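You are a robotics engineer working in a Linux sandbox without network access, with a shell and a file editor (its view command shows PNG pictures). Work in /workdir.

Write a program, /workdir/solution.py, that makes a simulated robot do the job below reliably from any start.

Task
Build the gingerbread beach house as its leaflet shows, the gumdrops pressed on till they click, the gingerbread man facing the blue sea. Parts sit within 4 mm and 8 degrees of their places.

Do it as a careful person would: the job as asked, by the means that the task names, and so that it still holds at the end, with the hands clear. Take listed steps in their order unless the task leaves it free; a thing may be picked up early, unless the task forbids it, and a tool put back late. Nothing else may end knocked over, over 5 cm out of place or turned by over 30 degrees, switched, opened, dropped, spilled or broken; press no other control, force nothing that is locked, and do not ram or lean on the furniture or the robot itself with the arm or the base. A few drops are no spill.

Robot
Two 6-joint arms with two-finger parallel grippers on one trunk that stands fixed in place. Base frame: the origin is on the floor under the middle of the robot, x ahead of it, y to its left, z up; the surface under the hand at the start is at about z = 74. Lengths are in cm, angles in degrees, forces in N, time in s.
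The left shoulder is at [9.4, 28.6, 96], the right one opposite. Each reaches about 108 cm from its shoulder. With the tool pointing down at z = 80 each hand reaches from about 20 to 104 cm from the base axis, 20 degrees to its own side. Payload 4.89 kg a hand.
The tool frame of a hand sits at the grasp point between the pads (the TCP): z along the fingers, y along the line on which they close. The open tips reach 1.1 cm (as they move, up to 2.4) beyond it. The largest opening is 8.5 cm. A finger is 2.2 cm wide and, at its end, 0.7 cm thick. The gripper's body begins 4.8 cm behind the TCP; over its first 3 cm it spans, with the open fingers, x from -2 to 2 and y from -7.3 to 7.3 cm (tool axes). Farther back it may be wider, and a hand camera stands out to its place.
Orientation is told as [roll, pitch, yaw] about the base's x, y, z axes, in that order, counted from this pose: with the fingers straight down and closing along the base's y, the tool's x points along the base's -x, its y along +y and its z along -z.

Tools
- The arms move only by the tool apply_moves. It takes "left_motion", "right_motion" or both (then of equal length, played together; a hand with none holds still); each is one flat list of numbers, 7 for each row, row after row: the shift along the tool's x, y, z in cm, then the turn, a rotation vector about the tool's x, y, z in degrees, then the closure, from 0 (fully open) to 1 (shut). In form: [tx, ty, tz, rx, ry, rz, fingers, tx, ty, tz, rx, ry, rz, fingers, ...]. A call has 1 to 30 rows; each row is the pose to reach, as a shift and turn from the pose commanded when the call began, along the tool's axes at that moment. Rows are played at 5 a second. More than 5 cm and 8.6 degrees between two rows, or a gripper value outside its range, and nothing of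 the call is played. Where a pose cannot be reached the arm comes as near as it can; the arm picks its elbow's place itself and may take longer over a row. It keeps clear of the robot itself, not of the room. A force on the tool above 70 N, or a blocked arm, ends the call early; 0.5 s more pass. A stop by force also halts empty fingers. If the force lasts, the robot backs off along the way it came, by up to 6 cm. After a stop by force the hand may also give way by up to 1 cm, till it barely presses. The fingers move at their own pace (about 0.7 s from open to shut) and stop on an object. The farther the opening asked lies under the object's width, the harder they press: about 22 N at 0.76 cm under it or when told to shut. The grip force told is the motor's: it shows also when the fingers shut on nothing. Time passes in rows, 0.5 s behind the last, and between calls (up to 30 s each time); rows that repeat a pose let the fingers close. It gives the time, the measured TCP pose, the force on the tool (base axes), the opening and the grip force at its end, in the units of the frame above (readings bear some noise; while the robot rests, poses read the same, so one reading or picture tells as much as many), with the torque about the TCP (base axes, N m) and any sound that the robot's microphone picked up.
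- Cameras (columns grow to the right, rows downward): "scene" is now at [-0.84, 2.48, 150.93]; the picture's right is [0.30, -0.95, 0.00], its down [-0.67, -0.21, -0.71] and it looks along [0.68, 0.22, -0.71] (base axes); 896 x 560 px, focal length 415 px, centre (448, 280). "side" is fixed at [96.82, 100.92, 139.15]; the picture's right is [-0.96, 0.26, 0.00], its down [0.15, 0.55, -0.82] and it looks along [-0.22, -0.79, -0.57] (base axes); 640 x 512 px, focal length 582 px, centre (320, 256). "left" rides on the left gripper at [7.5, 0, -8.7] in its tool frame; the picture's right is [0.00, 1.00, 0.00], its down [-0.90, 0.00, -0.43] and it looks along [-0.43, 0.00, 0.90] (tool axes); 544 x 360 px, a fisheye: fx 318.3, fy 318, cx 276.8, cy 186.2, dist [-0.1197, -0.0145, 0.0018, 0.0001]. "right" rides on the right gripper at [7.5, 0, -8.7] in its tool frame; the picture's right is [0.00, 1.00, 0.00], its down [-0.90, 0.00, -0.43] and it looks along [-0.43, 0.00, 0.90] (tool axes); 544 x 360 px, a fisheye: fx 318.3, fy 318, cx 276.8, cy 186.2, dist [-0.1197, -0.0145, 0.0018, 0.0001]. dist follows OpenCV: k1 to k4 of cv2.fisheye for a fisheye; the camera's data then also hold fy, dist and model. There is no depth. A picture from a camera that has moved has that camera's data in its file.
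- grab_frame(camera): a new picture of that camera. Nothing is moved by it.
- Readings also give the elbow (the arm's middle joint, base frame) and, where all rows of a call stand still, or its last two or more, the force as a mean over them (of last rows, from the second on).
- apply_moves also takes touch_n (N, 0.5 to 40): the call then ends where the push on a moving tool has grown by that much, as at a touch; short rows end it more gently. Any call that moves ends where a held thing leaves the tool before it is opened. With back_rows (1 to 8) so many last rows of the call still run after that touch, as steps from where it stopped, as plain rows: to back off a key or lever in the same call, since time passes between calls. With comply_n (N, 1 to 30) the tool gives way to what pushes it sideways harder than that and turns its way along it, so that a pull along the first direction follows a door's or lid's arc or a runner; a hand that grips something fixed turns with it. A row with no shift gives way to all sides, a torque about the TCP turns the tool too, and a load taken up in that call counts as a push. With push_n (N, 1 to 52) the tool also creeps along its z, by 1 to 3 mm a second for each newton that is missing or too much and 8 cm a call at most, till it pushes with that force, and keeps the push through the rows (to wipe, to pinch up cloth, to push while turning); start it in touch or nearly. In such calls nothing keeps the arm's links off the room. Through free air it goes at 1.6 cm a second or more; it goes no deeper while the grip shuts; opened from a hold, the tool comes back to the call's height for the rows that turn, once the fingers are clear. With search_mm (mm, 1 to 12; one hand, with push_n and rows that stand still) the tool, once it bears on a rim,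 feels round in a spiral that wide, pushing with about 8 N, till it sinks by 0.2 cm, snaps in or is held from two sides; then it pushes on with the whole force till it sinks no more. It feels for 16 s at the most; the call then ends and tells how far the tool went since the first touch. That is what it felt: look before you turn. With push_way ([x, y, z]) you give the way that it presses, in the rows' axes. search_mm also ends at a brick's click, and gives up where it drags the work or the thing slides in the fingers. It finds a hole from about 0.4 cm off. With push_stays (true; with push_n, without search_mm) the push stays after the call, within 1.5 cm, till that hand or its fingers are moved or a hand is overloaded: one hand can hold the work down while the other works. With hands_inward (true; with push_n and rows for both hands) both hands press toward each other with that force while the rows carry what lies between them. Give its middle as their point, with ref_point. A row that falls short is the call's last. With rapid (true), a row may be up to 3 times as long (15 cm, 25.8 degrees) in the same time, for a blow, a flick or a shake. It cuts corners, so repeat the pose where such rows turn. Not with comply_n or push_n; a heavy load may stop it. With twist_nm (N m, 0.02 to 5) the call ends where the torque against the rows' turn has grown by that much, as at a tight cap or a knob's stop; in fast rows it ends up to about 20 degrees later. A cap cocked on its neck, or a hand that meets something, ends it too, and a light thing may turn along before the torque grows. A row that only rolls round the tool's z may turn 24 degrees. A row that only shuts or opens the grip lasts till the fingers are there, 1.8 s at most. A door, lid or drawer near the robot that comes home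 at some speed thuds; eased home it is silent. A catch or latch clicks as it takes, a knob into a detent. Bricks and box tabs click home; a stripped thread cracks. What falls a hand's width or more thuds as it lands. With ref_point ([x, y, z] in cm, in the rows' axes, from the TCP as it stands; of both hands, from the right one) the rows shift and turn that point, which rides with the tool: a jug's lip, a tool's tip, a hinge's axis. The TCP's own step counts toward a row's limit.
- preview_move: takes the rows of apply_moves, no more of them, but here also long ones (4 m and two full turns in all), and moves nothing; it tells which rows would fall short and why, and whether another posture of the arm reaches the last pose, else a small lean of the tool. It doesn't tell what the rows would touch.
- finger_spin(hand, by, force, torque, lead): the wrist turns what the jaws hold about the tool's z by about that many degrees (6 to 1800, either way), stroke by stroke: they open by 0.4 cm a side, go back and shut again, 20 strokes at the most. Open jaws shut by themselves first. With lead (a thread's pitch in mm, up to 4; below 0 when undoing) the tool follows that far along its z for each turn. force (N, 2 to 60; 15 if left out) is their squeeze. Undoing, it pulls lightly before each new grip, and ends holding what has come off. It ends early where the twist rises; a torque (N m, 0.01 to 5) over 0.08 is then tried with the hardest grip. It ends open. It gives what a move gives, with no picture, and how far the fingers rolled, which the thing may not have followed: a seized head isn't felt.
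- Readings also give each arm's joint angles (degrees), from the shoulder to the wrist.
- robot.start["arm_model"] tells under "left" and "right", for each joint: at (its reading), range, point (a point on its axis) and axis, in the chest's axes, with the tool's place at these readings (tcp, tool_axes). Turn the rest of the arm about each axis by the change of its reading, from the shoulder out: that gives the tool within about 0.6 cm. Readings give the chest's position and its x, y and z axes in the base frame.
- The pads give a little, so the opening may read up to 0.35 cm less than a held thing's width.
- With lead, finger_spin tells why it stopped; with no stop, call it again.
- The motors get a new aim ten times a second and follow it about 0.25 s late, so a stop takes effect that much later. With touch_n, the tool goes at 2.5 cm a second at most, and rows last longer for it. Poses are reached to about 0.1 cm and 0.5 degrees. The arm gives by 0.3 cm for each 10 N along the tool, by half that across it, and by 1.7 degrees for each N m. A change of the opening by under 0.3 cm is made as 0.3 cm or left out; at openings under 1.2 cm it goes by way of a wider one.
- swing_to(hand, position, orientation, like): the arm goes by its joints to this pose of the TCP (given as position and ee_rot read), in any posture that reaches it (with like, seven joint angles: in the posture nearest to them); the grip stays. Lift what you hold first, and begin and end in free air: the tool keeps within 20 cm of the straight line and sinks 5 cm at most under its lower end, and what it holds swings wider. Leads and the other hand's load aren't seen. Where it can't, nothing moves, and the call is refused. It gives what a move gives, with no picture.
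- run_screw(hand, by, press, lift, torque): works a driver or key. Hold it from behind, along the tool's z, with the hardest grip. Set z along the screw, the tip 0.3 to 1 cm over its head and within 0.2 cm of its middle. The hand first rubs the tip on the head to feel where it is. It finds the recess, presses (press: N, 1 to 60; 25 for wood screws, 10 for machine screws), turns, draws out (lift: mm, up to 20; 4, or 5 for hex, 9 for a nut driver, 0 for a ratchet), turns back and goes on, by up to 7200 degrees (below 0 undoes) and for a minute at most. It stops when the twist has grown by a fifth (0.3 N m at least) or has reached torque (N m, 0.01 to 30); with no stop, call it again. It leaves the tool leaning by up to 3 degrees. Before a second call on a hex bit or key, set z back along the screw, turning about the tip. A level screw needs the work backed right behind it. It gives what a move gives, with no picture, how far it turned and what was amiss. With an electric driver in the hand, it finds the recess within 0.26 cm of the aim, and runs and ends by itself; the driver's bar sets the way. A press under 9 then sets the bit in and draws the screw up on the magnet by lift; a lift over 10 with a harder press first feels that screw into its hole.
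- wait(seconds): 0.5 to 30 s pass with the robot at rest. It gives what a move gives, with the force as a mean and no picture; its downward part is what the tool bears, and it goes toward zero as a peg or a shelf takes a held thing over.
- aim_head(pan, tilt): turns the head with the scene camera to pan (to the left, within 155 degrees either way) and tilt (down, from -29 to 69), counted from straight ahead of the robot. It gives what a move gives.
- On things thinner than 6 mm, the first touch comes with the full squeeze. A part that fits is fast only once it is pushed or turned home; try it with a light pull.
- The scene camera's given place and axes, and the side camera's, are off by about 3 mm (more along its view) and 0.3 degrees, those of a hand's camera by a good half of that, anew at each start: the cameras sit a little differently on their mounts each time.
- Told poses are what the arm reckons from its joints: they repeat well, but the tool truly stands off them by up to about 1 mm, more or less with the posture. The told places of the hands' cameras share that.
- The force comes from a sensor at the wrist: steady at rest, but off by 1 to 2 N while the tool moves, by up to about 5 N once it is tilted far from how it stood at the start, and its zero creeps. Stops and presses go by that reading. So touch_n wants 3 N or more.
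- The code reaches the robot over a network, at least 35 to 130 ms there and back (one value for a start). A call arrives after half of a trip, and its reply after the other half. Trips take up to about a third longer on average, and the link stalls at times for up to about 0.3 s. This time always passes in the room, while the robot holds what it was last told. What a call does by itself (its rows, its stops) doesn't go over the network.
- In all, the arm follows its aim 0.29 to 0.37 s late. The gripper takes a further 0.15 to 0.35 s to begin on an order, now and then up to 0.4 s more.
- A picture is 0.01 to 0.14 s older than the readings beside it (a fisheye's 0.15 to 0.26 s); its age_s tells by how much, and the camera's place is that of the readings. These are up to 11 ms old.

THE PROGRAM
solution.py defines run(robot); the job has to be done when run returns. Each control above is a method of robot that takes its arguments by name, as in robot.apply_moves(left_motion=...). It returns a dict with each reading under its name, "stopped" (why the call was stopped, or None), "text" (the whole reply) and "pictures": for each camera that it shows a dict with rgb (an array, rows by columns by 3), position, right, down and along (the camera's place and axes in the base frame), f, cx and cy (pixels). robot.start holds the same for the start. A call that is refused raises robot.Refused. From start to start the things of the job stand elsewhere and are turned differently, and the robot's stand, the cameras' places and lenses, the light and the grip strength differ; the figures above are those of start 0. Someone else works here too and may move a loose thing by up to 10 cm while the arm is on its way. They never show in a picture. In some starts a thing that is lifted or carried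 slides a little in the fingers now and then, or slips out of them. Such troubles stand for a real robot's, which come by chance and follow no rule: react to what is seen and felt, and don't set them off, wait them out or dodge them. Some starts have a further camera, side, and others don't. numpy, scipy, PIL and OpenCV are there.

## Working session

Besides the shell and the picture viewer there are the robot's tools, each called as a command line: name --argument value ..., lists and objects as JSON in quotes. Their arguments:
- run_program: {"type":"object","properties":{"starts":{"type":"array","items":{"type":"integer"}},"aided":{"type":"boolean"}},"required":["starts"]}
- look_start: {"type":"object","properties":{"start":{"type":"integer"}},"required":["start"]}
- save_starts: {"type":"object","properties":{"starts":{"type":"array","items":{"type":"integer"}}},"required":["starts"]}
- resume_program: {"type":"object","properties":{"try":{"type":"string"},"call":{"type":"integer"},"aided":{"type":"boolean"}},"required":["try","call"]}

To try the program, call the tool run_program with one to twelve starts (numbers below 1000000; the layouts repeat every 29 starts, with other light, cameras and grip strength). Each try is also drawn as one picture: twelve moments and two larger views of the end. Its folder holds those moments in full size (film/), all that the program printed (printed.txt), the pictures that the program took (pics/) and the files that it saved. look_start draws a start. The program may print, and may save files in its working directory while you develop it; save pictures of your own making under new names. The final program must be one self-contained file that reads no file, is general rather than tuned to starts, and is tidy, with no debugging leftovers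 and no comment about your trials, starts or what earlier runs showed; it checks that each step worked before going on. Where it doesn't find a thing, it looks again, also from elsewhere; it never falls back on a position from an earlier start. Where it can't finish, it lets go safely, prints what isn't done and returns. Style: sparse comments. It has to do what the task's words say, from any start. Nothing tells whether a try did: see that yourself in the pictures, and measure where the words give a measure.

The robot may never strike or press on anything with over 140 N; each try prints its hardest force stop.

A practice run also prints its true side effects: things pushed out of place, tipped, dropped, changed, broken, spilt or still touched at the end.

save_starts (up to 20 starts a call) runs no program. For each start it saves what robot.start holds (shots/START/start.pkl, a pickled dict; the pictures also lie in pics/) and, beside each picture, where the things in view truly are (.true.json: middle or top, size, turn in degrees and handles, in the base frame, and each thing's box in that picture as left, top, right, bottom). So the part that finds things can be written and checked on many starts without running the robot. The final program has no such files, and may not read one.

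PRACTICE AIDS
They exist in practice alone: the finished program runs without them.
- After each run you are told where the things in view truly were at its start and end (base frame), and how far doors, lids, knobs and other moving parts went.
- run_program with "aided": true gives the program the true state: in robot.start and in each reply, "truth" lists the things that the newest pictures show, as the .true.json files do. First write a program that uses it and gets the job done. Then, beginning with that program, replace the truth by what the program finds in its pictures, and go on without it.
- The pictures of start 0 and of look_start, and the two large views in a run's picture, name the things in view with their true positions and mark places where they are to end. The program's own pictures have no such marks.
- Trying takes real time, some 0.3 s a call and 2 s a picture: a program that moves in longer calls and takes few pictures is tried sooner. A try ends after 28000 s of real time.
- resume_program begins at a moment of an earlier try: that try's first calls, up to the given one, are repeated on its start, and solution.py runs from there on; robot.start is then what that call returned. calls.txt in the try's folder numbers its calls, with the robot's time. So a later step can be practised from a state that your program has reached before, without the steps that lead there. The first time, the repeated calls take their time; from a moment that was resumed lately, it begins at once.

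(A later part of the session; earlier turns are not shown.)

```bash
cd /workdir && cat src/00_geom.py src/10_models.py src/20_motion.py
```

```text
"""Builds the gingerbread beach house with the left arm, guided by that hand's camera."""
import copy
import itertools
from collections import Counter
from contextlib import suppress

import cv2
import numpy as np
from scipy import ndimage
from scipy.spatial import cKDTree
from scipy.spatial.transform import Rotation


class Setback(Exception):
    """Something went wrong that a new try may put right."""


class Trouble(Exception):
    """The job cannot go on."""


# ---------------------------------------------------------------- geometry (cm, degrees, 4x4 poses)

UP = np.array([0.0, 0.0, 1.0])
DOWNWARD = np.diag([-1.0, 1.0, -1.0, 1.0])


def frame(at=(0, 0, 0), yaw=0.0, pitch=0.0, roll=0.0):
    pose = np.eye(4)
    pose[:3, :3] = Rotation.from_euler("xyz", [roll, pitch, yaw], degrees=True).as_matrix()
    pose[:3, 3] = at
    return pose


def twist(vector):
    """The pose of a shift (cm) followed by a rotation vector (radians)."""
    pose = np.eye(4)
    pose[:3, :3] = Rotation.from_rotvec(vector[3:6]).as_matrix()
    pose[:3, 3] = vector[:3]
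    return pose


def inverse(pose):
    return np.linalg.inv(pose)


def apply(pose, points):
    return np.asarray(points) @ pose[:3, :3].T + pose[:3, 3]


def shifted(pose, by):
    pose = pose.copy()
    pose[:3, 3] += by
    return pose


def unit(vectors):
    return vectors / np.maximum(np.linalg.norm(vectors, axis=-1, keepdims=True), 1e-9)


def rotation_vector(pose):
    return Rotation.from_matrix(pose[:3, :3]).as_rotvec(degrees=True)


def difference(a, b):
    """Distance and angle between two poses."""
    step = inverse(a) @ b
    return np.linalg.norm(step[:3, 3]), np.linalg.norm(rotation_vector(step))


def heading(pose):
    return np.degrees(np.arctan2(pose[1, 0], pose[0, 0]))


def leaning(pose):
    """Angle between the pose's z axis and the vertical line."""
    return np.degrees(np.arccos(min(abs(pose[2, 2]), 1.0)))


def tool(at, yaw, tilt=0.0):
    """A tool pose whose fingers point down, leaning by tilt toward the direction yaw."""
    return frame(at, yaw, -tilt) @ DOWNWARD


# ---------------------------------------------------------------- the kit


class Prism:
    """A solid between two rings of corners."""

    def __init__(self, first, second, colour):
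        self.rings = np.array([first, second], float)
        self.colour = colour
        a, b = self.rings
        cap = unit(np.cross(a, np.roll(a, -1, 0)).sum(0))
        if cap @ (b - a).mean(0) < 0:
            self.rings, cap = self.rings[:, ::-1], -cap
        a, b = self.rings
        self.cap = cap
        self.sides = unit(np.cross(np.roll(a, -1, 0) - a, b - a))

    def contour(self, eye, spacing):
        """Points of the outline as seen from eye, with the edge's direction and its outward side."""
        a, b = self.rings
        sides, before = self.sides, np.roll(self.sides, 1, 0)
        front = ((eye - a) * sides).sum(1) > 0
        edges = [(a, b, sides + before, front != np.roll(front, 1))]
        for ring, cap in ((a, -self.cap), (b, self.cap)):
            edges.append((ring, np.roll(ring, -1, 0), sides + cap, front != ((eye - ring[0]) @ cap > 0)))
        start, end, out = (np.concatenate([edge[i][edge[3]] for edge in edges]) for i in range(3))
        return along_edges(start, end, out, spacing)

    def surface(self, spacing):
        a, b = (along_outline(ring, self.rings[0], spacing) for ring in self.rings)
        levels = np.linspace(0, 1, int(np.linalg.norm(b[0] - a[0]) / spacing) + 2)
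        points = [a + (b - a) * level for level in levels]
        across = unit(a[1] - a[0])
        axes = np.array([across, np.cross(self.cap, across)])
        for ring in self.rings:
            flat = (ring - ring.mean(0)) @ axes.T
            grid = itertools.product(*(np.arange(lo, hi, spacing) for lo, hi in zip(flat.min(0), flat.max(0))))
            inside = [p for p in grid if cv2.pointPolygonTest(flat.astype(np.float32), p, True) > 0.1]
            points.append(np.reshape(inside, (-1, 2)) @ axes + ring.mean(0))
        return np.concatenate(points)


class Dome:
    """A convex round solid, from the (radius, height) of its rings."""

    def __init__(self, profile, colour):
        self.colour = colour
        self.layers = [upright(circle(r), z, top, colour, narrow / r)
                       for (r, z), (narrow, top) in zip(profile, profile[1:])]
        self.corners = np.concatenate([np.insert(circle(r), 2, z, 1) for r, z in profile])

    def contour(self, eye, spacing):
        rays = self.corners - eye
        axes = np.linalg.svd(rays.mean(0)[None])[2]
        flat = rays @ axes[1:].T / (rays @ axes[:1].T)
        ring = self.corners[cv2.convexHull(flat.astype(np.float32), returnPoints=False)[:, 0]]
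        return along_edges(ring, np.roll(ring, -1, 0), ring - self.corners.mean(0), 2 * spacing)

    def surface(self, spacing):
        return np.concatenate([layer.surface(spacing) for layer in self.layers])


class Opening:
    """The rim of a hole or slot in a level face, seen from above."""

    colour = "shade"

    def __init__(self, outline, height):
        self.ring = np.insert(outline, 2, height, 1)

    def contour(self, eye, spacing):
        ring = self.ring if unit(eye - self.ring[0])[2] > 0.3 else self.ring[:0]
        ahead = np.roll(ring, -1, 0)
        return along_edges(ring, ahead, np.cross(ahead - ring, UP), spacing)


def along_edges(start, end, out, spacing):
    counts = np.ceil(np.linalg.norm(end - start, axis=1) / spacing).astype(int)
    edge = np.repeat(np.arange(len(counts)), counts)
    share = (np.arange(len(edge)) - (np.cumsum(counts) - counts)[edge] + 0.5) / counts[edge]
    return start[edge] + (end - start)[edge] * share[:, None], unit(end - start)[edge], out[edge]


def along_outline(ring, gauge, spacing):
    counts = np.ceil(np.linalg.norm(np.roll(gauge, -1, 0) - gauge, axis=1) / spacing).astype(int)
    return np.concatenate([np.linspace(p, q, n, endpoint=False) for p, q, n in zip(ring, np.roll(ring, -1, 0), counts)])


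def circle(radius, at=(0, 0), corners=20):
    angles = np.linspace(0, 2 * np.pi, corners, endpoint=False)
    return np.c_[np.cos(angles), np.sin(angles)] * radius + at


def rectangle(length, width, at=(0, 0)):
    return np.array([[1, 1], [-1, 1], [-1, -1], [1, -1]]) * [length / 2, width / 2] + at


def upright(outline, bottom, top, colour, taper=1.0):
    return Prism(np.insert(outline, 2, bottom, 1), np.insert(outline * taper, 2, top, 1), colour)


def cookie(half, colour):
    """A flat cookie in the x-z plane, from the right half of its outline."""
    half = np.array(half, float)
    outline = np.concatenate([half, (half[half[:, 0] > 0] * [-1, 1])[::-1]])
    return Prism(np.insert(outline, 1, -0.3, 1), np.insert(outline, 1, 0.3, 1), colour)


class Kind:
    """A sort of part: its solids, its symmetry about z (0: round) and how it is gripped.

    widths maps the gripping directions to the width there (None: any direction); the pads
    cover the heights band; squeeze is how far under the width the fingers are sent; stand
    is its origin's height over the mat in the kit; cuts are the heights it is known by.
    Once it has fallen over: spans lists (x, z, yaw, width) for gripping it from above; flank is
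    the height at which a round one is gripped to stand it up; wing is the (x, z, tilt) at which
    the other hand holds a flat one meanwhile.
    """

    def __init__(self, name, solids, symmetry, widths, band, squeeze, stand, cuts, openings=(), holder=None,
                 spans=(), flank=None, wing=None):
        self.name, self.solids, self.symmetry = name, solids, symmetry
        self.widths, self.band, self.squeeze = widths, band, squeeze
        self.stand, self.cuts, self.spans, self.flank, self.wing = stand, cuts, spans, flank, wing
        self.holder = None if holder is None else upright(holder, -stand, HOLDER - stand, "white").surface(0.4)
        self.openings = list(openings)
        self.shapes = solids + self.openings
        self.cloud = np.concatenate([solid.surface(0.4) for solid in solids])
        low, high = self.cloud.min(0), self.cloud.max(0)
        self.middle, self.size, self.top, self.girth = (low + high) / 2, (high - low).max(), high[2], high[1]
        self.tint = STRICTER.get(solids[0].colour, solids[0].colour)

    def rests(self):
        """The ways it can rest on level ground, outside a holder."""
        standing = frame((0, 0, -self.cloud[:, 2].min()))
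        lying = frame((0, 0, self.girth), roll=90) @ frame(-self.middle)
        return [lying] if self.wing else [standing, lying] if self.flank else [standing]

    def eased(self, pose, share):
        """The pose turned by a share of the way to its nearest rest, and set on level ground at the origin."""
        up = pose[2, :3]
        goal = up * [0, 1, 0] if self.wing else up * [1, 1, 0] if self.flank and up[2] <= 0.6 else UP
        goal = pose[:3, :3] @ unit(goal + [0, 1e-4, 0])
        turned = twist(np.r_[0, 0, 0, unit(np.cross(goal, UP)) * np.arccos(min(goal[2], 1.0)) * share]) @ pose
        return shifted(turned, -np.r_[apply(turned, self.middle)[:2], apply(turned, self.cloud)[:, 2].min()])

    def probes(self, rng):
        """Points, from its middle, just inside and just outside the walls of its main colour, with their weights."""
        walls = [along_edges(ring, np.roll(ring, -1, 0), solid.sides, 0.2)
                 for solid in self.solids if solid.colour == self.solids[0].colour
                 for ring in np.linspace(*solid.rings, 20)[3:-3]]
        points, _, out = (np.concatenate(column) for column in zip(*walls))
        chosen = rng.choice(len(points), 130)
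        probes = np.concatenate([points[chosen] + by * out[chosen] for by in (-0.25, 0.4)]) - self.middle
        return probes.T.astype(np.float32), np.repeat([1.0, -0.6], 130) / 130

    def reversed(self, pose):
        """The pose in which its first solid fills the same space the other way up."""
        centre = frame(self.solids[0].rings[:, :, 2].mean() * UP)
        return pose @ centre @ frame(roll=180) @ inverse(centre)


class Step:
    """A step of the leaflet: a part's place on the board and the kind of part that carries it.

    drop is how far over its place the fingers may have to let it go; rim is how far over
    that height the part meets its hole or pin (0: it just rests there).
    """

    def __init__(self, kind, place, base, rim, drop=0.0):
        self.kind, self.place, self.base, self.rim, self.drop = kind, place, base, rim, drop


def leaves():
    blade = np.array([[0.8, 0.3], [0.8, -0.3], [2.0, -0.8], [3.3, 0.0], [2.0, 0.8]])
    return [upright(blade @ frame(yaw=60 * i)[:2, :2].T, 0, 0.45, "green") for i in range(6)]


def gumdrop(colour):
    solids = [Dome([(0.86, 0), (0.845, 0.92), (0.7, 1.36), (0.41, 1.65)], colour)]
    spans = [(0, z, 0, 1.72) for z in (0.5, 1.1, -0.1)] + [(x, 0.82, 90, 1.65) for x in (0, -0.6, 0.6)]
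    return Kind(colour + " gumdrop", solids, 0, {None: 1.75}, (0.25, 1.1), 0.42, 0.0, (0.5,), spans=spans, flank=1.82)


TABLE, MAT, HOLDER = 74.0, 0.9, 1.15
STRICTER = {"iced": "brown", "bark": "stripe"}
CORNERS = [(-5.7, 4.5), (-5.7, -4.5), (5.7, 4.5), (5.7, -4.5)]
FLAT = {0: 0.6, 180: 0.6}
STILT = Kind("stilt", [upright(circle(0.7), 0, 4.5, "candy"), upright(circle(0.275), 4.5, 6.0, "white")],
             0, {None: 1.4}, (2.3, 4.5), 0.55, 0.0, (3.2, 4.2), holder=circle(1.0),
             spans=[(0, z, 0, 1.4) for z in (2.3, 1.2, 3.4, 0.2, 4.4)] + [(0, 3.0, 90, 6.0)], flank=4.1)
DECK = Kind("deck", [upright(rectangle(14, 11.6), 0, 0.6, "iced"), upright(rectangle(2.8, 1.6), 0.6, 2.2, "dark")],
            2, {0: 1.6, 180: 1.6, 90: 2.8, 270: 2.8}, (0.85, 2.2), 0.35, 0.0, (0.5, 1.5),
            [Opening(circle(0.35, at, 12), 0.6) for at in CORNERS]
            + [Opening(rectangle(3.3, 0.68, (0, y)), 0.6) for y in (-2.8, 2.8)])
RED_DROP, GREEN_DROP = gumdrop("red"), gumdrop("green")
GABLE = Kind("gable", [cookie([(1.5, -0.9), (1.6, -0.6), (1.6, 0), (4.6, 0), (4.6, 2.4), (5.1, 4.6), (5.8, 5.3),
                               (5.45, 5.7), (5.05, 5.06), (3.5, 6.15), (3.5, 2.5), (2.85, 2.5), (2.85, 6.0),
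                               (2.65, 6.75), (0, 8.6)], "brown")],
             2, FLAT, (5.8, 8.2), 0.45, 1.1, (0.9, 1.9, 3.4, 5.4, 6.9), holder=rectangle(7.0, 2.0),
             spans=[(0, -1.25, 0, 3.2)], wing=(-2.3, 2.8, 75))
WALL = Kind("wall", [cookie([(2.35, 0), (2.45, 0.5), (2.45, 2.5), (3.15, 2.5), (3.15, 0.5), (3.25, 0), (4.2, 0),
                             (4.2, 5.5)], "brown")],
            2, FLAT, (3.4, 5.5), 0.45, 0.0, (3.0, 4.0, 5.0), holder=rectangle(4.2, 2.0),
            spans=[(x, 2.75, 90, 5.5) for x in (0, -0.8, 0.8)], wing=(-2.6, 2.0, 75))
ROOF = Kind("roof", [upright(rectangle(8.8, 5.9), 0, 0.5, "iced"), upright(circle(0.8), 0.5, 1.9, "yellow")],
            2, {None: 1.6}, (0.7, 1.9), 0.36, 0.0, (0.45, 1.3))
RIDGE = Kind("ridge", [Prism(np.insert(circle(0.45), 0, -4.4, 1), np.insert(circle(0.45), 0, 4.4, 1), "mint")],
             2, {0: 0.9, 180: 0.9}, (-0.38, 0.45), 0.28, 1.3, (0.0,), holder=rectangle(7.0, 1.8))
RIDGE.holder = RIDGE.holder[abs(RIDGE.holder[:, 0]) > 2.2]
TRUNK = Kind("palm trunk", [upright(circle(0.6), 0, 12.2, "bark"), upright(circle(0.275), 12.2, 13.4, "white")],
             0, {None: 1.2}, (8.8, 12.2), 0.42, 0.0, (3.0, 5.0, 8.0, 9.0, 11.0), holder=circle(0.95),
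             spans=[(0, z, 0, 1.2) for z in (6, 4, 8, 2, 10, 12)], flank=9.5)
PALM = Kind("palm top", leaves() + [upright(circle(0.87), 0, 1.5, "dark")], 6, {None: 1.7}, (0.65, 1.5), 0.35,
            0.0, (0.4, 1.3), [Opening(circle(0.35, corners=12), 1.5)])
MAN = Kind("gingerbread man", [cookie([(0.8, -0.9), (0.9, 0), (1.55, 0), (1.5, 0.5), (0.9, 2.3), (1.0, 2.7),
                                       (1.9, 2.65), (2.2, 3.0), (2.0, 3.55), (0.65, 3.95), (0.95, 4.4), (0.95, 4.95),
                                       (0.55, 5.45), (0, 5.6)], "iced")],
           1, FLAT, (3.2, 5.4), 0.45, 1.1, (0.9, 1.9, 3.2, 4.7), holder=rectangle(3.6, 1.9),
           spans=[(0, z, 0, 1.9) for z in (5.2, 5.5)], wing=(0.5, 0.5, 105))
SURFBOARD = Kind("surfboard", [cookie([(0.65, 0), (0.85, 1.35), (1.15, 2.85), (1.3, 3.85), (1.2, 4.85), (0.95, 5.85),
                                       (0.5, 6.85), (0, 7.5)], "blue")],
                 2, FLAT, (4.6, 7.0), 0.45, 0.0, (2.0, 3.0, 4.0, 5.0), holder=rectangle(3.4, 1.9),
                 spans=[(0, z, 0, 2.6) for z in (4.5, 4.0)], wing=(0.5, 0.7, 110))

# The board's frame: under the middle of the house, on the sand; the sea lies toward -y.
PALM_HOLE, MAN_SLOT, SURF_SLOT = (12.6, 2.6), (13.4, -4.4), (9.6, -6.8)
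SOCKET, FLOOR, APEX, PITCH = 1.2, 3.9, 12.5, 35.0
SEA = upright(rectangle(24.9, 2.2, (3.75, -8.9)), -1.6, 0, "blue")
BOARD = Kind("board", [upright(rectangle(24.9, 14.6, (3.75, -0.5)), -1.6, 0, "sand"), SEA,
                       upright(rectangle(25.8, 17.7, (3.8, -1.65)), -1.6, -0.8, "white")], 1, {}, None, 0, 1.6, (0.0,),
             [Opening(circle(0.74, at), 0) for at in CORNERS] + [Opening(circle(0.64, PALM_HOLE), 0)]
             + [Opening(rectangle(1.9, 0.68, MAN_SLOT), 0), Opening(rectangle(1.7, 0.68, SURF_SLOT), 0)])


def roof_place(side):
    return frame((0, 0, APEX), 90 * side) @ frame(roll=PITCH) @ frame((0, -3.2, 0))


STEPS = (
    [Step(STILT, frame((*at, -SOCKET)), BOARD, SOCKET) for at in CORNERS]
    + [Step(DECK, frame((0, 0, FLOOR - 0.6)), BOARD, 1.5)]
    + [Step(RED_DROP if at[1] < 0 else GREEN_DROP, frame((*at, FLOOR)), DECK, 0.6, drop=0.3) for at in CORNERS]
    + [Step(GABLE, frame((0, y, FLOOR)), DECK, 0.9) for y in (2.8, -2.8)]
    + [Step(WALL, frame((x, 0, FLOOR), 90), DECK, 6.6) for x in (-3.2, 3.2)]
    + [Step(ROOF, roof_place(side), DECK, 0) for side in (-1, 1)]
    + [Step(RIDGE, frame((0, 0, APEX + 0.5), 90), DECK, 0, drop=0.65)]
    + [Step(TRUNK, frame((*PALM_HOLE, -SOCKET)), BOARD, SOCKET), Step(PALM, frame((*PALM_HOLE, 11.0), 30), TRUNK, 1.2)]
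    + [Step(MAN, frame((*MAN_SLOT, 0)), BOARD, 0.9), Step(SURFBOARD, frame((*SURF_SLOT, -SOCKET)), BOARD, SOCKET)]
)


# ---------------------------------------------------------------- arm and gripper

SHOULDER = np.array([6.0, 42.0, 96.0])
REACH = 81.2
ASIDE, RIGHT_ASIDE = (40, 55, 110), (40, -40, 110)
MEETING, SLANT = frame((56, 10, 104), 25), frame(roll=45)
FULL_OPENING = 8.5
GENTLEST = 0.45  # Any narrower opening counts as shut, and the full force dents a cookie.


def wrist_links(pose):
    """The left arm's swivel, and its wrist's middle and the link before it as seen from the shoulder."""
    z = pose[:3, 2]
    wrist = pose[:3, 3] - 24.21 * z - SHOULDER
    swivel = np.arctan2(wrist[1], wrist[0]) + np.arcsin(13.39 / max(np.hypot(*wrist[:2]), 14.0))
    c, s = np.cos(swivel), np.sin(swivel)
    return swivel, wrist, unit(np.array([-z[2] * c, -z[2] * s, z[0] * c + z[1] * s]))


def posture(pose):
    """The left arm's stretch from shoulder to wrist, its swivel and its last joint's angle."""
    swivel, wrist, link = wrist_links(pose)
    rest = wrist - 9.97 * link
    roll = np.arctan2(link @ pose[:3, 1], -link @ pose[:3, 0])
    return np.hypot(rest[0] * np.cos(swivel) + rest[1] * np.sin(swivel), rest[2]), np.degrees(swivel), -np.degrees(roll)


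def wrist_room(pose, cloud, level):
    """How far the wrist's housings stay from the points and over the level."""
    swivel, wrist, link = wrist_links(pose)
    left = np.array([-np.sin(swivel), np.cos(swivel), 0])
    centres = SHOULDER + wrist + np.array([along * link for along in (2, -4, -12)]
                                          + [across * left - 9.97 * link for across in (-2, 5, 10, 16)])
    near = cloud[cloud[:, 2] > centres[:, 2].min() - 8]
    return min(np.linalg.norm(near[:, None] - centres, axis=2).min(initial=99), centres[:, 2].min() - level) - 5.0


def reachable(pose, margin=0.0):
    stretch, _, roll = posture(pose)
    return 22 < stretch < REACH - margin and abs(roll) < 168


def within_reach(pose):
    inward = unit((SHOULDER - pose[:3, 3]) * [1, 1, 0])
    while posture(pose)[0] > REACH:
        pose = shifted(pose, 0.25 * inward)
    return pose


def tool_angles(pose):
    """Yaw, pitch and roll, with the yaw unwound the way the last joint has to go."""
    roll, pitch, yaw = Rotation.from_matrix((pose @ DOWNWARD)[:3, :3]).as_euler("xyz", degrees=True)
    _, swivel, joint = posture(pose)
    return np.array([yaw + 360 * round((swivel + joint - yaw) / 360), pitch, roll])


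def between(a, b, step):
    start, end = tool_angles(a), tool_angles(b)
    way = b[:3, 3] - a[:3, 3]
    count = int(max(np.linalg.norm(way) / step, np.linalg.norm(end - start) / 7.0)) + 1
    return [frame(a[:3, 3] + way * t, *(start + (end - start) * t)) @ DOWNWARD for t in np.arange(1, count + 1) / count]


def shortest_way(a, b, step):
    way = inverse(a) @ b
    distance, angle = difference(a, b)
    count = int(max(distance / step, angle / 7.0)) + 1
    return [a @ twist(np.r_[way[:3, 3], np.radians(rotation_vector(way))] * t) for t in np.arange(1, count + 1) / count]


def tip_depth(opening):
    """How far the fingertips stand beyond the TCP."""
    return np.sqrt(5.75 ** 2 - (opening / 2 - 0.57) ** 2) - 3.3


def gripper_boxes(opening):
    """Boxes round the hand as (x, |y|, z) bounds in the tool frame; the first two are the fingers."""
    tip, gap = tip_depth(opening), opening / 2
    return np.array([
        [(-1.1, gap, tip - 0.6), (1.1, gap + 0.7, tip)],
        [(-1.1, gap, tip - 3.75), (1.1, gap + 1.25, tip - 0.6)],
        [(-1.45, gap, tip - 4.8), (1.45, gap + 2.4, tip - 3.75)],
        [(-1.45, gap, tip - 6.0), (1.45, gap + 3.5, tip - 4.8)],
        [(-1.95, -1, tip - 7.4), (1.95, min(gap + 5.0, 7.7), tip - 6.0)],
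        [(-1.95, -1, -10.4), (1.95, min(6.5 + gap / 2, 7.7), tip - 7.4)],
        [(-5.8, -1, -15.0), (3.9, 4.0, -8.2)],
        [(3.9, -1, -12.5), (10.2, 3.0, -7.8)],
        [(-6.5, -1, -31.0), (6.5, 6.5, -15.0)],
    ])


def hand_cloud(pose, opening):
    """Points all through the hand."""
    points = np.concatenate([list(itertools.product(*(np.linspace(a, b, int(b - a) + 2) for a, b in zip(low, high))))
                             for low, high in gripper_boxes(opening)])
    return apply(pose, np.concatenate([points, points * [1, -1, 1]]))


def clearances(pose, opening, cloud):
    """For each of the hand's boxes, its distance from the points; negative where they reach into it."""
    local = (cloud - pose[:3, 3]).astype(np.float32) @ pose[:3, :3].astype(np.float32)
    x, y, z = local[:, 0], abs(local[:, 1]), local[:, 2]
    near = (y < 9.5) & (x > -8.5) & (x < 12) & (z < 4.5)
    x, y, z = x[near], y[near], z[near]
    rooms = []
    for low, high in gripper_boxes(opening).astype(np.float32):
        slab = (z > low[2] - 2) & (z < high[2] + 2) & (y < high[1] + 2)
        out = np.array([np.maximum(a - v[slab], v[slab] - b) for a, b, v in zip(low, high, (x, y, z))])
        rooms.append((np.linalg.norm(np.maximum(out, 0), axis=0) + np.minimum(out.max(0), 0)).min(initial=2.0))
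    return np.array(rooms)


def height_over(pose, opening, level):
    """How far the fingers, and the rest of the hand, stay over a level."""
    boxes = gripper_boxes(opening)
    boxes[:, 0, 1] = -boxes[:, 1, 1]
    lowest = np.minimum(boxes[:, 0] * pose[2, :3], boxes[:, 1] * pose[2, :3]).sum(1) + pose[2, 3] - level
    return lowest[:2].min(), lowest[2:].min()


def fingertips(pose, opening):
    """Points along the edges of both fingertips."""
    ys = np.array([opening / 2, opening / 2 + 0.7])
    return apply(pose, list(itertools.product(np.linspace(-1.1, 1.1, 5), [*ys, *-ys], [tip_depth(opening)])))


class Hand:
    """Moves one tool through absolute poses and keeps its newest readings."""

    def __init__(self, robot, side):
        self.robot, self.side = robot, side
        self.opening = robot.start[side + "_grip_width"]
        self.heard = ""
        self.read(robot.start)

    def read(self, reply):
        side = self.side
        roll, pitch, yaw = reply[side + "_ee_rot"]
        self.pose = frame(reply[side + "_position"], yaw, pitch, roll) @ DOWNWARD
        self.width, self.squeeze = reply[side + "_grip_width"], reply[side + "_finger_force"]
        self.stopped = reply["stopped"]
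        self.heard += str(reply.get("heard", ""))

    def play(self, poses, **options):
        closure = float(np.clip(1 - self.opening / FULL_OPENING, 0, 1))
        rows = []
        for pose in poses:
            step = inverse(self.pose) @ pose
            rows += [*map(float, step[:3, 3]), *map(float, rotation_vector(step)), closure]
        self.read(self.robot.apply_moves(**{self.side + "_motion": rows}, **options))

    def follow(self, poses, **options):
        """Plays the poses; tells whether it got through them without a stop."""
        for first in range(0, len(poses), 30):
            self.play(poses[first:first + 30], **options)
            if self.stopped:
                return False
        return True

    def move(self, goal, step=4.5, rest=0, **options):
        way = between if self.side == "left" else shortest_way
        return self.follow(way(self.pose, goal, step) + [goal] * rest, **options)

    def grip(self, opening):
        self.opening = opening
        self.play([self.pose] * 3)

    def push_down(self, force, rows=5, **options):
        self.play([self.pose] * rows, push_n=force, push_way=self.downward(), **options)

    def downward(self):
        return [float(x) for x in -self.pose[2, :3]]

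    def holds(self):
        return self.squeeze > 1.3 and self.width > max(self.opening - 0.15, 0.2)
```

```bash
cd /workdir && cat src/30_vision.py
```

```text
# ---------------------------------------------------------------- pictures

SAND, MAT_GREEN = np.array([224.0, 194.0, 124.0]), np.array([90.0, 121.0, 86.0])


def ramp(value, low, high):
    return np.clip((value - low) / (high - low), 0, 1)


def likeness(rgb, colour):
    """How much (0 to 1) white-balanced pixels look like one of the kit's colours."""
    logs = np.log(rgb + 4)
    warm, yellow = logs[..., 0] - logs[..., 1], logs[..., 1] - logs[..., 2]
    dim = np.log(SAND[0]) - logs.max(-1)
    # In strong light the red channel is the first to clip.
    warm = np.where((dim < 0.3) & (warm > -0.08), np.maximum(warm, np.minimum(yellow / 3, 0.12)), warm)
    red = lambda: ramp(warm - yellow / 2, 0.25, 0.5)
    brown = lambda: ramp(warm, 0.22, 0.32) * ramp(yellow, 0.33, 0.5) * (1 - red())
    white = lambda: ramp(yellow, 0.29, 0.2) * ramp(abs(warm), 0.22, 0.12) * ramp(dim, 1.2, 0.9)
    green = lambda: ramp(warm, -0.4, -0.6) * ramp(yellow, 0.25, 0.4)
    classes = {
        "red": red, "brown": brown, "white": white, "green": green,
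        "blue": lambda: ramp(warm, -0.15, -0.35) * ramp(yellow, 0.22, 0.1),
        "yellow": lambda: ramp(yellow - 2 * warm, 0.35, 0.6) * ramp(warm, -0.05, 0.08) * ramp(yellow, 0.65, 0.85),
        "mat": lambda: ramp(warm, -0.08, -0.18) * ramp(yellow, 0.1, 0.2) * (1 - green()),
        "sand": lambda: ramp(abs(warm - 0.14), 0.13, 0.07) * ramp(abs(yellow - 0.42), 0.22, 0.14) * ramp(dim, 0.8, 0.5),
        "dark": lambda: ramp(warm, 0.0, 0.12) * ramp(yellow - dim / 4, 0.3, 0.15) * ramp(dim, 0.35, 0.6) * (1 - red()),
        "shade": lambda: ramp(dim, 0.0, 1.6),
        "candy": lambda: (ramp(warm, -0.18, -0.08) * ramp(yellow - np.maximum(warm, 0) / 4, 0.29, 0.2)
                          * ramp(dim, 1.6, 1.3)),
        "mint": lambda: np.maximum(green(), ramp(dim, 0.45, 0.3) * ramp(warm, 0.1, 0.04) * ramp(yellow, -0.05, 0.03)),
        "iced": lambda: np.maximum(brown(), ramp(warm, -0.1, 0.0) * ramp(yellow - 1.4 * warm, 0.2, 0.12) * (1 - red())),
        "stripe": lambda: ramp(warm, 0.24, 0.34) * ramp(dim, 0.4, 0.65) * ramp(warm - yellow / 2, 0.7, 0.5),
        "bark": lambda: ramp(warm, 0.13, 0.21) * ramp(yellow + np.maximum(warm - 0.2, 0), 0.36, 0.48) * (1 - red()),
    }
    return classes[colour]().astype(np.float32)


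class View:
    """A picture with its camera; usable marks the pixels that show the room, before is an older view from there."""

    def __init__(self, shot, balance=1.0):
        self.shot = shot
        self.rgb, self.maps = (shot["rgb"] * balance).astype(np.float32), {}
        self.told = frame(shot["position"])
        self.told[:3, :3] = Rotation.from_matrix(np.c_[shot["right"], shot["down"], shot["along"]]).as_matrix()
        self.pose, self.before = self.told, None
        rows, columns = np.indices(self.rgb.shape[:2])
        self.usable = np.ones(rows.shape, np.uint8)
        if "dist" in shot:
            self.usable[np.hypot(columns - shot["cx"], rows - shot["cy"]) > 0.87 * shot["f"]] = 0

    @property
    def eye(self):
        return self.pose[:3, 3]

    def project(self, points):
        shot = self.shot
        local = (points - self.eye) @ self.pose[:3, :3]
        radius = np.maximum(np.hypot(local[..., 0], local[..., 1]), 1e-9)
        angle = np.minimum(np.arctan2(radius, local[..., 2]), 1.4)
        if "dist" in shot:
            reach = angle * np.polyval([*shot["dist"][::-1], 1.0], angle ** 2)
        else:
            reach = np.tan(angle)
        focal = [shot["f"], shot.get("fy", shot["f"])]
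        return (local[..., :2] * (reach / radius)[..., None] * focal + [shot["cx"], shot["cy"]]).astype(np.float32)

    def map(self, colour):
        if colour not in self.maps:
            if len(self.maps) > 1:
                self.maps.clear()
            gaps = cv2.getStructuringElement(cv2.MORPH_ELLIPSE, (15, 15) if colour == "stripe" else (1, 1))
            self.maps[colour] = cv2.morphologyEx(likeness(self.rgb, colour), cv2.MORPH_CLOSE, gaps)
        return self.maps[colour]

    def changed(self, points):
        """How surely (0 to 1) the points look other than they did before."""
        if self.before is None:
            return 1.0
        then, now = (np.log(pick(cv2.blur(view.rgb, (3, 3)), view.project(points)) + 4) for view in (self.before, self))
        return np.maximum(ramp(np.linalg.norm(now - then, axis=2), 0.15, 0.35),
                          1 - pick(self.before.usable, self.before.project(points)))

    def hide(self, points):
        """Marks what lies behind a convex body as unusable."""
        hull = cv2.convexHull(np.round(self.project(points)).astype(np.int32))
        cv2.fillConvexPoly(self.usable, hull, 0)
        cv2.polylines(self.usable, [hull], True, 0, 5)

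    def unblocked(self, target, others):
        """A copy in which the places are unusable where the points others stand before the points target."""
        nearest = cKDTree(self.project(target)).query(self.project(others), distance_upper_bound=25)[1]
        behind = np.append(np.linalg.norm(target - self.eye, axis=1), 0)[nearest]
        return self.without(others[np.linalg.norm(others - self.eye, axis=1) < behind - 0.8], 0.25)

    def without(self, points, radius):
        """A copy in which balls round the points are unusable."""
        view = copy.copy(self)
        view.usable, sizes = self.usable.copy(), radius * self.shot["f"] / np.linalg.norm(points - self.eye, axis=1)
        for pixel, size in zip(np.round(self.project(points)).astype(int).tolist(), sizes):
            cv2.circle(view.usable, pixel, round(size), 0, -1)
        return view

    def hide_fingers(self, pose, opening):
        for low, high in gripper_boxes(opening)[:5]:
            corners = np.array(list(itertools.product(*(np.linspace(a, b, 3) for a, b in zip(low, high)))))
            corners[:, 1] = np.maximum(corners[:, 1], 0)
            for side in (1, -1):
                self.hide(apply(pose, corners * [1, side, 1]))


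def pick(image, pixels):
    """Samples an image at an array of pixel places; zero outside."""
    pixels = pixels if pixels.ndim == 3 else pixels[:, None]
    return cv2.remap(image, pixels[..., 0], pixels[..., 1], cv2.INTER_LINEAR)


def rebalance(views, factors):
    for view in views:
        view.rgb, view.maps = (view.rgb * factors).astype(np.float32), {}
    return factors


def balance_on_mat(views):
    """White-balances the views on the green mat; gives the factors."""
    samples = np.concatenate([view.rgb[view.map("mat") * view.usable > 0.5] for view in views])
    if not len(samples):
        raise Trouble("the mat with the kit is not in sight")
    return rebalance(views, MAT_GREEN / np.median(samples, axis=0))


def balance_on_sand(views, board):
    """Trims the white balance on the board's sand, only a little since it may be overexposed."""
    sand = apply(board, np.insert(np.mgrid[-3:3:0.5, -3:3:0.5].reshape(2, -1).T, 2, 0, 1))
    seen = np.median([pick(view.rgb, view.project(sand)) for view in views], axis=(0, 1, 2))
    return rebalance(views, np.clip(SAND / (seen + 1e-3), 0.9, 1.09))


def edge_offsets(view, shapes, pose, reach, floor=0.0):
    """Finds the shapes' outlines, above the height floor, within reach (cm) of where they should be.

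    Gives the outline points, their outward directions across the line of sight, how far out
    the edge was found, that figure's weight (zero where no edge was found), and whether the
    point tells nothing because both its sides have the shape's colour.
    """
    eye = apply(inverse(pose), view.eye)
    pixel = np.linalg.norm(eye) / view.shot["f"]
    gap = 4
    count = int(reach / pixel * 2) + gap + 2
    steps = np.arange(-count, count + 1) * pixel / 2
    found = [(np.zeros((0, 3)), np.zeros((0, 3)), np.zeros(0), np.zeros(0), np.zeros(0, bool))]
    for shape in shapes:
        points, along, out = shape.contour(eye, max(0.18, 2.5 * pixel))
        across = unit(np.cross(along, points - eye))
        across *= np.sign((across * out).sum(1))[:, None]
        points, along, across = apply(pose, points), along @ pose[:3, :3].T, across @ pose[:3, :3].T
        if not len(points):
            continue
        lines = points[:, None] + across[:, None] * steps[:, None]
        pixels = [view.project(lines + side * 0.8 * pixel * along[:, None]) for side in (0, -1, 1)]
        rgb = sum(pick(view.rgb, p) for p in pixels) / 3
        usable = ndimage.minimum_filter1d(pick(view.usable, pixels[0]), 2 * gap + 1, axis=1)
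        change = np.linalg.norm(ndimage.gaussian_filter1d(rgb, 1.5, axis=1, order=1), axis=2)
        inside = ndimage.uniform_filter1d(likeness(rgb, shape.colour), 3, axis=1)
        blind = np.minimum(inside[:, count - gap], inside[:, count + gap]) > (2 if shape.colour == "shade" else 0.5)
        if shape.colour in STRICTER:
            merged = inside[:, count:].min(1) > 0.5
            inside[merged] = ndimage.uniform_filter1d(likeness(rgb[merged], STRICTER[shape.colour]), 3, axis=1)
        drop = np.maximum(np.roll(inside, gap, 1) - np.roll(inside, -gap, 1), 0) * usable
        peak = (change >= np.roll(change, 1, 1)) & (change >= np.roll(change, -1, 1)) & (abs(steps) <= reach)
        score = peak * drop * np.minimum(change / 4, 1) * np.exp(-(steps / reach) ** 2)
        best, row = np.clip(score.argmax(1), 1, len(steps) - 2), np.arange(len(points))
        left, top, right = (change[row, best + i] for i in (-1, 0, 1))
        offset = steps[best] + pixel / 4 * (left - right) / np.minimum(left - 2 * top + right, -1e-6)
        weight = ramp(drop[row, best] * np.minimum(top / 4, 1), 0.12, 0.5) * (score[row, best] > 0)
        seen = (usable[:, count] > 0) & (points[:, 2] > floor)
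        found.append([column[seen] for column in (points, across, offset, weight / (0.7 * pixel), blind)])
    return tuple(np.concatenate(column) for column in zip(*found))


def motion_rows(points, across, about):
    """How the offsets change with a twist in the axes of the pose about."""
    local, across = apply(inverse(about), points), across @ about[:3, :3]
    return np.c_[across, np.cross(local, across)]


def robust_solve(rows, offsets, weights, spread, sofar, tolerance):
    """Least squares that sets outliers aside; sofar + the answer stays within about spread."""
    step = np.zeros(len(spread))
    for widen in (4, 2, 1, 1, 1):
        trust = weights / (1 + ((offsets - rows @ step) / (tolerance * widen)) ** 2)
        system = np.r_[rows * trust[:, None], np.diag(1 / spread)]
        step = np.linalg.lstsq(system, np.r_[offsets * trust, -sofar / spread], rcond=None)[0]
    return step


def freedom(shift, turn):
    return np.r_[np.broadcast_to(shift, 3), np.radians(np.broadcast_to(turn, 3))] + 1e-6


def refine(shapes, pose, views, spread, reach=0.8, axes=None, floor=0.0, squash=0.0, telling=0.3):
    """Fits a pose to the outlines in the views; gives it and the share of the outline found.

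    spread tells how far it may go along and about the axes (those of the base if not given);
    squash is by what share a grip may have narrowed the thing along their y; at least the
    share telling of the outline counts, even where it lies against its own colour.
    """
    if not views:
        return pose, 0.0
    axes = frame(pose[:3, 3]) if axes is None else axes
    total = np.zeros(8)
    for near in (reach, reach, reach / 2, reach / 2, 0.25, 0.16, 0.16):
        near = max(near, 0.16)
        narrowed = axes @ np.diag([1, 1 - squash + total[6], 1, 1]) @ inverse(axes) @ pose
        found = [edge_offsets(view, shapes, narrowed, near, floor) for view in views]
        points, across, offsets, weights, blind = (np.concatenate(column) for column in zip(*found))
        stretch = apply(inverse(axes), points)[:, 1] * (across @ axes[:3, 1])
        # The last unknown is how much fatter than its model the thing looks.
        rows = np.c_[motion_rows(points, across, axes), stretch, np.ones(len(points))]
        step = robust_solve(rows, offsets, weights / 3, np.r_[spread, squash + 1e-6, 0.02],
                            np.r_[total[:7], 0], near / 3)
        pose = axes @ twist(step) @ inverse(axes) @ pose
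        total += step
    agree = (weights > 0) / (1 + ((offsets - rows @ step) / 0.1) ** 2)
    return pose, agree.sum() / max(np.maximum(agree, ~blind).sum(), telling * len(agree), 12)


def calibrate(board, views):
    """Fits the board's pose and the camera's true seat on the hand to the board's holes."""
    fix, total = np.eye(4), np.zeros(12)
    spread = np.r_[freedom(3, (0.15, 0.15, 10)), freedom(0.25, 0.25)]
    for near in (0.7, 0.7, 0.4, 0.25, 0.16, 0.16):
        found = []
        for view in views:
            view.pose = view.told @ fix
            points, across, offsets, weights, _ = edge_offsets(view, BOARD.openings, board, near)
            rows = np.c_[motion_rows(points, across, board), -motion_rows(points, across, view.pose)]
            found.append((np.c_[rows, np.ones(len(rows))], offsets, weights))
        rows, offsets, weights = (np.concatenate(column) for column in zip(*found))
        step = robust_solve(rows, offsets, weights / 3, np.r_[spread, 0.05], np.r_[total, 0], near / 2)
        board, fix = board @ twist(step[:6]), fix @ twist(step[6:12])
        total += step[:12]
    for view in views:
        view.pose = view.told @ fix
    return board, fix, np.mean((weights > 0) & (abs(offsets - rows @ step) < 0.09))


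class Slices:
    """Level cuts through the room round a place: how much of each colour the views agree on."""

    def __init__(self, views, centre, length, width, cell=0.25):
        self.views, self.centre, self.cell = views, centre, cell
        x, y = np.meshgrid(np.arange(-length / 2, length / 2, cell), np.arange(-width / 2, width / 2, cell))
        self.points = apply(centre, np.dstack([x, y, np.zeros_like(x)]))
        self.free = np.ones(x.shape, np.uint8)
        self.cuts = {}

    def cut(self, colour, height):
        key = colour, round(height, 1)
        if key not in self.cuts:
            points = self.points * [1, 1, 0] + key[1] * UP
            total, weights = np.zeros((2, *self.free.shape), np.float32)
            for view in self.views:
                pixels = view.project(points)
                weight = pick(view.usable, pixels) * (30 / np.linalg.norm(points - view.eye, axis=2)) ** 4
                total += weight * pick(view.map(colour), pixels) * view.changed(points)
                weights += weight
            self.cuts[key] = total / (weights + 0.02 * weights.max() + 1e-9)
        return self.cuts[key]

    def exclude(self, points, margin=0.6):
        corner = apply(inverse(self.centre), self.points[0, 0])
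        cells = np.round((apply(inverse(self.centre), points) - corner)[:, :2] / self.cell).astype(np.int32)
        hull = cv2.convexHull(cells)
        cv2.fillConvexPoly(self.free, hull, 0)
        cv2.polylines(self.free, [hull], True, 0, int(2 * margin / self.cell) + 1)

    def stencils(self, kind, rest, heights):
        """For each cut and colour: where the part at rest should show, and a rim where it should not."""
        half = int((np.linalg.norm(apply(rest, kind.cloud)[:, :2], axis=1).max() + 1.5) / self.cell)
        clouds = [(solid.colour, apply(rest, solid.surface(0.6 * self.cell))) for solid in kind.solids]
        for height in heights:
            masks = {}
            for colour, cloud in clouds:
                cells = np.round(cloud[abs(cloud[:, 2] - height) < 0.15, :2] / self.cell).astype(int) + half
                if len(cells):
                    masks.setdefault(colour, np.zeros((2 * half + 1,) * 2, bool))[cells[:, 1], cells[:, 0]] = True
            for colour, mask in masks.items():
                mask = ndimage.binary_fill_holes(mask)
                distance = ndimage.distance_transform_edt(~mask) * self.cell
                rim = (distance > 0.2) & (distance < 1.0)
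                yield colour, height, (mask / mask.sum() - rim / rim.sum()).astype(np.float32)

    def find(self, kind, rest, count=1):
        """The best matches (score, pose) of a part that rests so, tried at all turns."""
        standing = rest[2, 2] > 0.99
        heights = rest[2, 3] + np.array(kind.cuts) if standing else [apply(rest, kind.middle)[2]]
        stencils = list(self.stencils(kind, rest, heights))
        half = len(stencils[0][2]) // 2
        best, turns = np.zeros((2, *self.free.shape))
        for yaw in np.arange(0, 360 / (kind.symmetry or 72) if standing else 360, 20 * self.cell):
            turn = cv2.getRotationMatrix2D((half, half), -yaw, 1)
            score = self.free * np.mean([
                cv2.filter2D(self.cut(colour, height) ** 2, -1, cv2.warpAffine(stencil, turn, stencil.shape),
                             borderType=cv2.BORDER_CONSTANT) for colour, height, stencil in stencils], axis=0)
            turns[score > best] = yaw
            best = np.maximum(best, score)
        return [(best[cell], frame(self.points[cell] * [1, 1, 0], heading(self.centre) + turns[cell]) @ rest)
                for cell in self.peaks(best, 0.08, count)]

    def matches(self, kind, rests, count):
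        """The best (score, pose, floor) for count parts of a kind, and some more; rests pairs poses with floors."""
        matches = [(*match, floor) for rest, floor in rests for match in self.find(kind, rest, count + 3)]
        return sorted(matches, key=lambda match: -match[0])[:count + 3 + len(rests) // 2]

    def fill(self, kind, heights, blocked, count):
        """The best matches (score, pose) of a part that may be turned in any way; blocked tells where it cannot be."""
        rng = np.random.default_rng(0)
        grid = self.points * [1, 1, 0] + heights[:, None, None, None] * UP
        seen = np.array([self.cut(kind.tint, height) for height in heights]) ** 2
        seen[blocked(grid)] = -0.3
        odds = (np.maximum(seen, 0) ** 2 * self.free).ravel().astype(float) + 1e-12
        probes, signs = kind.probes(rng)

        def rate(places, turns, volume):
            if len(places) > 2000:
                return np.r_[rate(places[:2000], turns[:2000], volume), rate(places[2000:], turns[2000:], volume)]
            points = (places - grid[0, 0, 0]).astype(np.float32)[..., None] + turns.astype(np.float32) @ probes
            cells = (points / self.cell + 0.5).astype(int).swapaxes(0, 1)[::-1]
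            return volume.take(np.ravel_multi_index(cells, volume.shape, mode="clip")) @ signs

        places = grid.reshape(-1, 3)[rng.choice(len(odds), 30000, p=odds / odds.sum())]
        turns = Rotation.random(len(places), rng).as_matrix()
        for keep, stride in ((1500, 0.7), (500, 0.4), (200, 0.2), (120, 0.1)):
            volume = ndimage.gaussian_filter(seen, 0.6 * stride / self.cell)
            scores = rate(places, turns, volume)
            best = np.argsort(-scores)[:keep]
            places, turns, scores = places[best], turns[best], scores[best]
            for _ in range(60):
                steps = rng.normal(0, stride, (keep, 6)) * (rng.random((keep, 6)) < 0.5)
                moved = places + steps[:, :3], Rotation.from_rotvec(steps[:, 3:] / 3).as_matrix() @ turns
                tried = rate(*moved, volume)
                better = tried > scores
                places[better], turns[better], scores[better] = moved[0][better], moved[1][better], tried[better]
        matches, trees = [], []
        for index in np.argsort(-scores):
            pose = frame(places[index])
            pose[:3, :3] = turns[index]
            pose = pose @ frame(-kind.middle)
            cloud = apply(pose, kind.cloud)
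            if len(matches) < count and all(tree.query(cloud)[0].max() > 0.4 + kind.size / 12 for tree in trees):
                matches.append((scores[index], pose))
                trees.append(cKDTree(cloud))
        return matches + [(score, kind.reversed(pose)) for score, pose in matches[:4] if not kind.wing]

    def blobs(self, kind, ground, count):
        """The middles of the largest bodies of a kind's colour."""
        heights = ground + np.arange(-0.5, 9, 0.8)
        mass = np.array([ndimage.gaussian_filter(ramp(self.cut(kind.tint, height), 0.35, 0.8),
                                                 (0.5 + kind.size / 7) / self.cell) for height in heights])
        total = mass.sum(0) * self.free
        log('blobs', [(round(float(total[c]), 2), unkit(self.points[c])[:2].round().tolist()) for c in self.peaks(total, 0.02, 5)])
        return [self.points[cell] * [1, 1, 0] + UP * np.average(heights, weights=mass[:, cell[0], cell[1]] ** 2)
                for cell in self.peaks(total, 0.02, count)]

    def peaks(self, score, least, count):
        cells = np.argwhere((score == ndimage.maximum_filter(score, int(3 / self.cell))) & (score > least))
        return sorted(map(tuple, cells), key=lambda cell: -score[cell])[:count]

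    def mat(self, ground):
        """The corners of the green mat."""
        labels, count = ndimage.label(ndimage.binary_opening(self.cut("mat", ground) > 0.5, iterations=2))
        if not count:
            raise Trouble("the mat with the kit is not in sight")
        sizes = np.bincount(labels.ravel())[1:]
        largest = sizes.argmax() + 1
        close = ndimage.distance_transform_edt(labels != largest) * self.cell < 6
        kept = [label for label in np.unique(labels[close]) if label and sizes[label - 1] * self.cell ** 2 > 10]
        return cv2.boxPoints(cv2.minAreaRect(self.points[np.isin(labels, kept), :2].astype(np.float32)))


def nearest_views(views, point, count):
    seeing = [view for view in views if pick(view.usable, view.project(point[None])).all()]
    return sorted(seeing, key=lambda view: np.linalg.norm(view.eye - point))[:count]


def outside_by(polygon, points):
    """How far points lie outside a convex polygon."""
    along = unit(np.roll(polygon, -1, 0) - polygon)
    normals = along[:, ::-1] * [1, -1]
    normals *= np.sign((normals * (polygon - polygon.mean(0))).sum(1))[:, None]
    return (points[..., :2] @ normals.T - (normals * polygon).sum(1)).max(-1)


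def agreement(kind, pose, view, floor):
    """The share of a part's outline that a view confirms; 1 if next to none of it is in sight."""
    if len(edge_offsets(view, kind.shapes, pose, 0.16, floor)[0]) < 15:
        return 1.0
    return refine(kind.shapes, pose, [view], freedom(0, 0), 0.16, floor=floor)[1]


def settle(kind, pose, views, floor):
    """Fits a roughly known part, which in no holder may lean or lie. Gives (pose, share) pairs, likeliest first."""
    centre = frame(apply(pose, kind.middle))
    if floor is None:
        pose = refine(kind.shapes, pose, views, freedom(0.5, 8), 0.5, centre, telling=0.7)[0]
        return [refine(kind.shapes, pose, views, freedom(0.5, 8), 0.3, centre, telling=0.7)]
    level = refine(kind.shapes, pose, views, freedom((1, 1, 0.5), (0.1, 0.1, 5)), 0.5, centre, floor,
                   telling=0.45 if floor else 0.7)
    small = kind.size < 2
    if floor or level[1] < 0.1 or (level[1] > 0.72 and not small):
        return [level]
    centre = frame(apply(level[0], kind.middle))
    guesses = [centre @ frame(yaw=yaw) @ frame(pitch=lean) @ frame(yaw=-yaw) @ inverse(centre) @ level[0]
               for lean in ((35, 90, 180) if small else (14,)) for yaw in range(0, 360, 45)]
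    for reach in (0.6, 0.3):
        free = max((refine(kind.shapes, guess, views, freedom(1, 15), reach, centre, telling=0.7) for guess in guesses),
                   key=lambda fit: fit[1])
        guesses = [free[0]]
    return [free, level] if free[1] > level[1] + 0.06 else [level, free]


def face_forward(pose, views):
    """The man's pose, turned so that his iced side is toward its -y."""
    x, z = np.meshgrid(np.arange(-0.5, 0.51, 0.1), np.arange(1.5, 5.11, 0.1))
    icing = []
    for side in (-1, 1):
        points = apply(pose, np.c_[x.ravel(), np.full(x.size, 0.3 * side), z.ravel()])
        shares = []
        for view in views:
            pixels = view.project(points)
            if unit(view.eye - points[0]) @ pose[:3, 1] * side > 0.3 and pick(view.usable, pixels).all():
                shares.append(np.mean(pick(view.map("brown"), pixels) < 0.6))
        icing.append(np.median(shares) if shares else 0.06)
    log('icing', icing)
    return pose if icing[0] >= icing[1] else pose @ frame(yaw=180)
```

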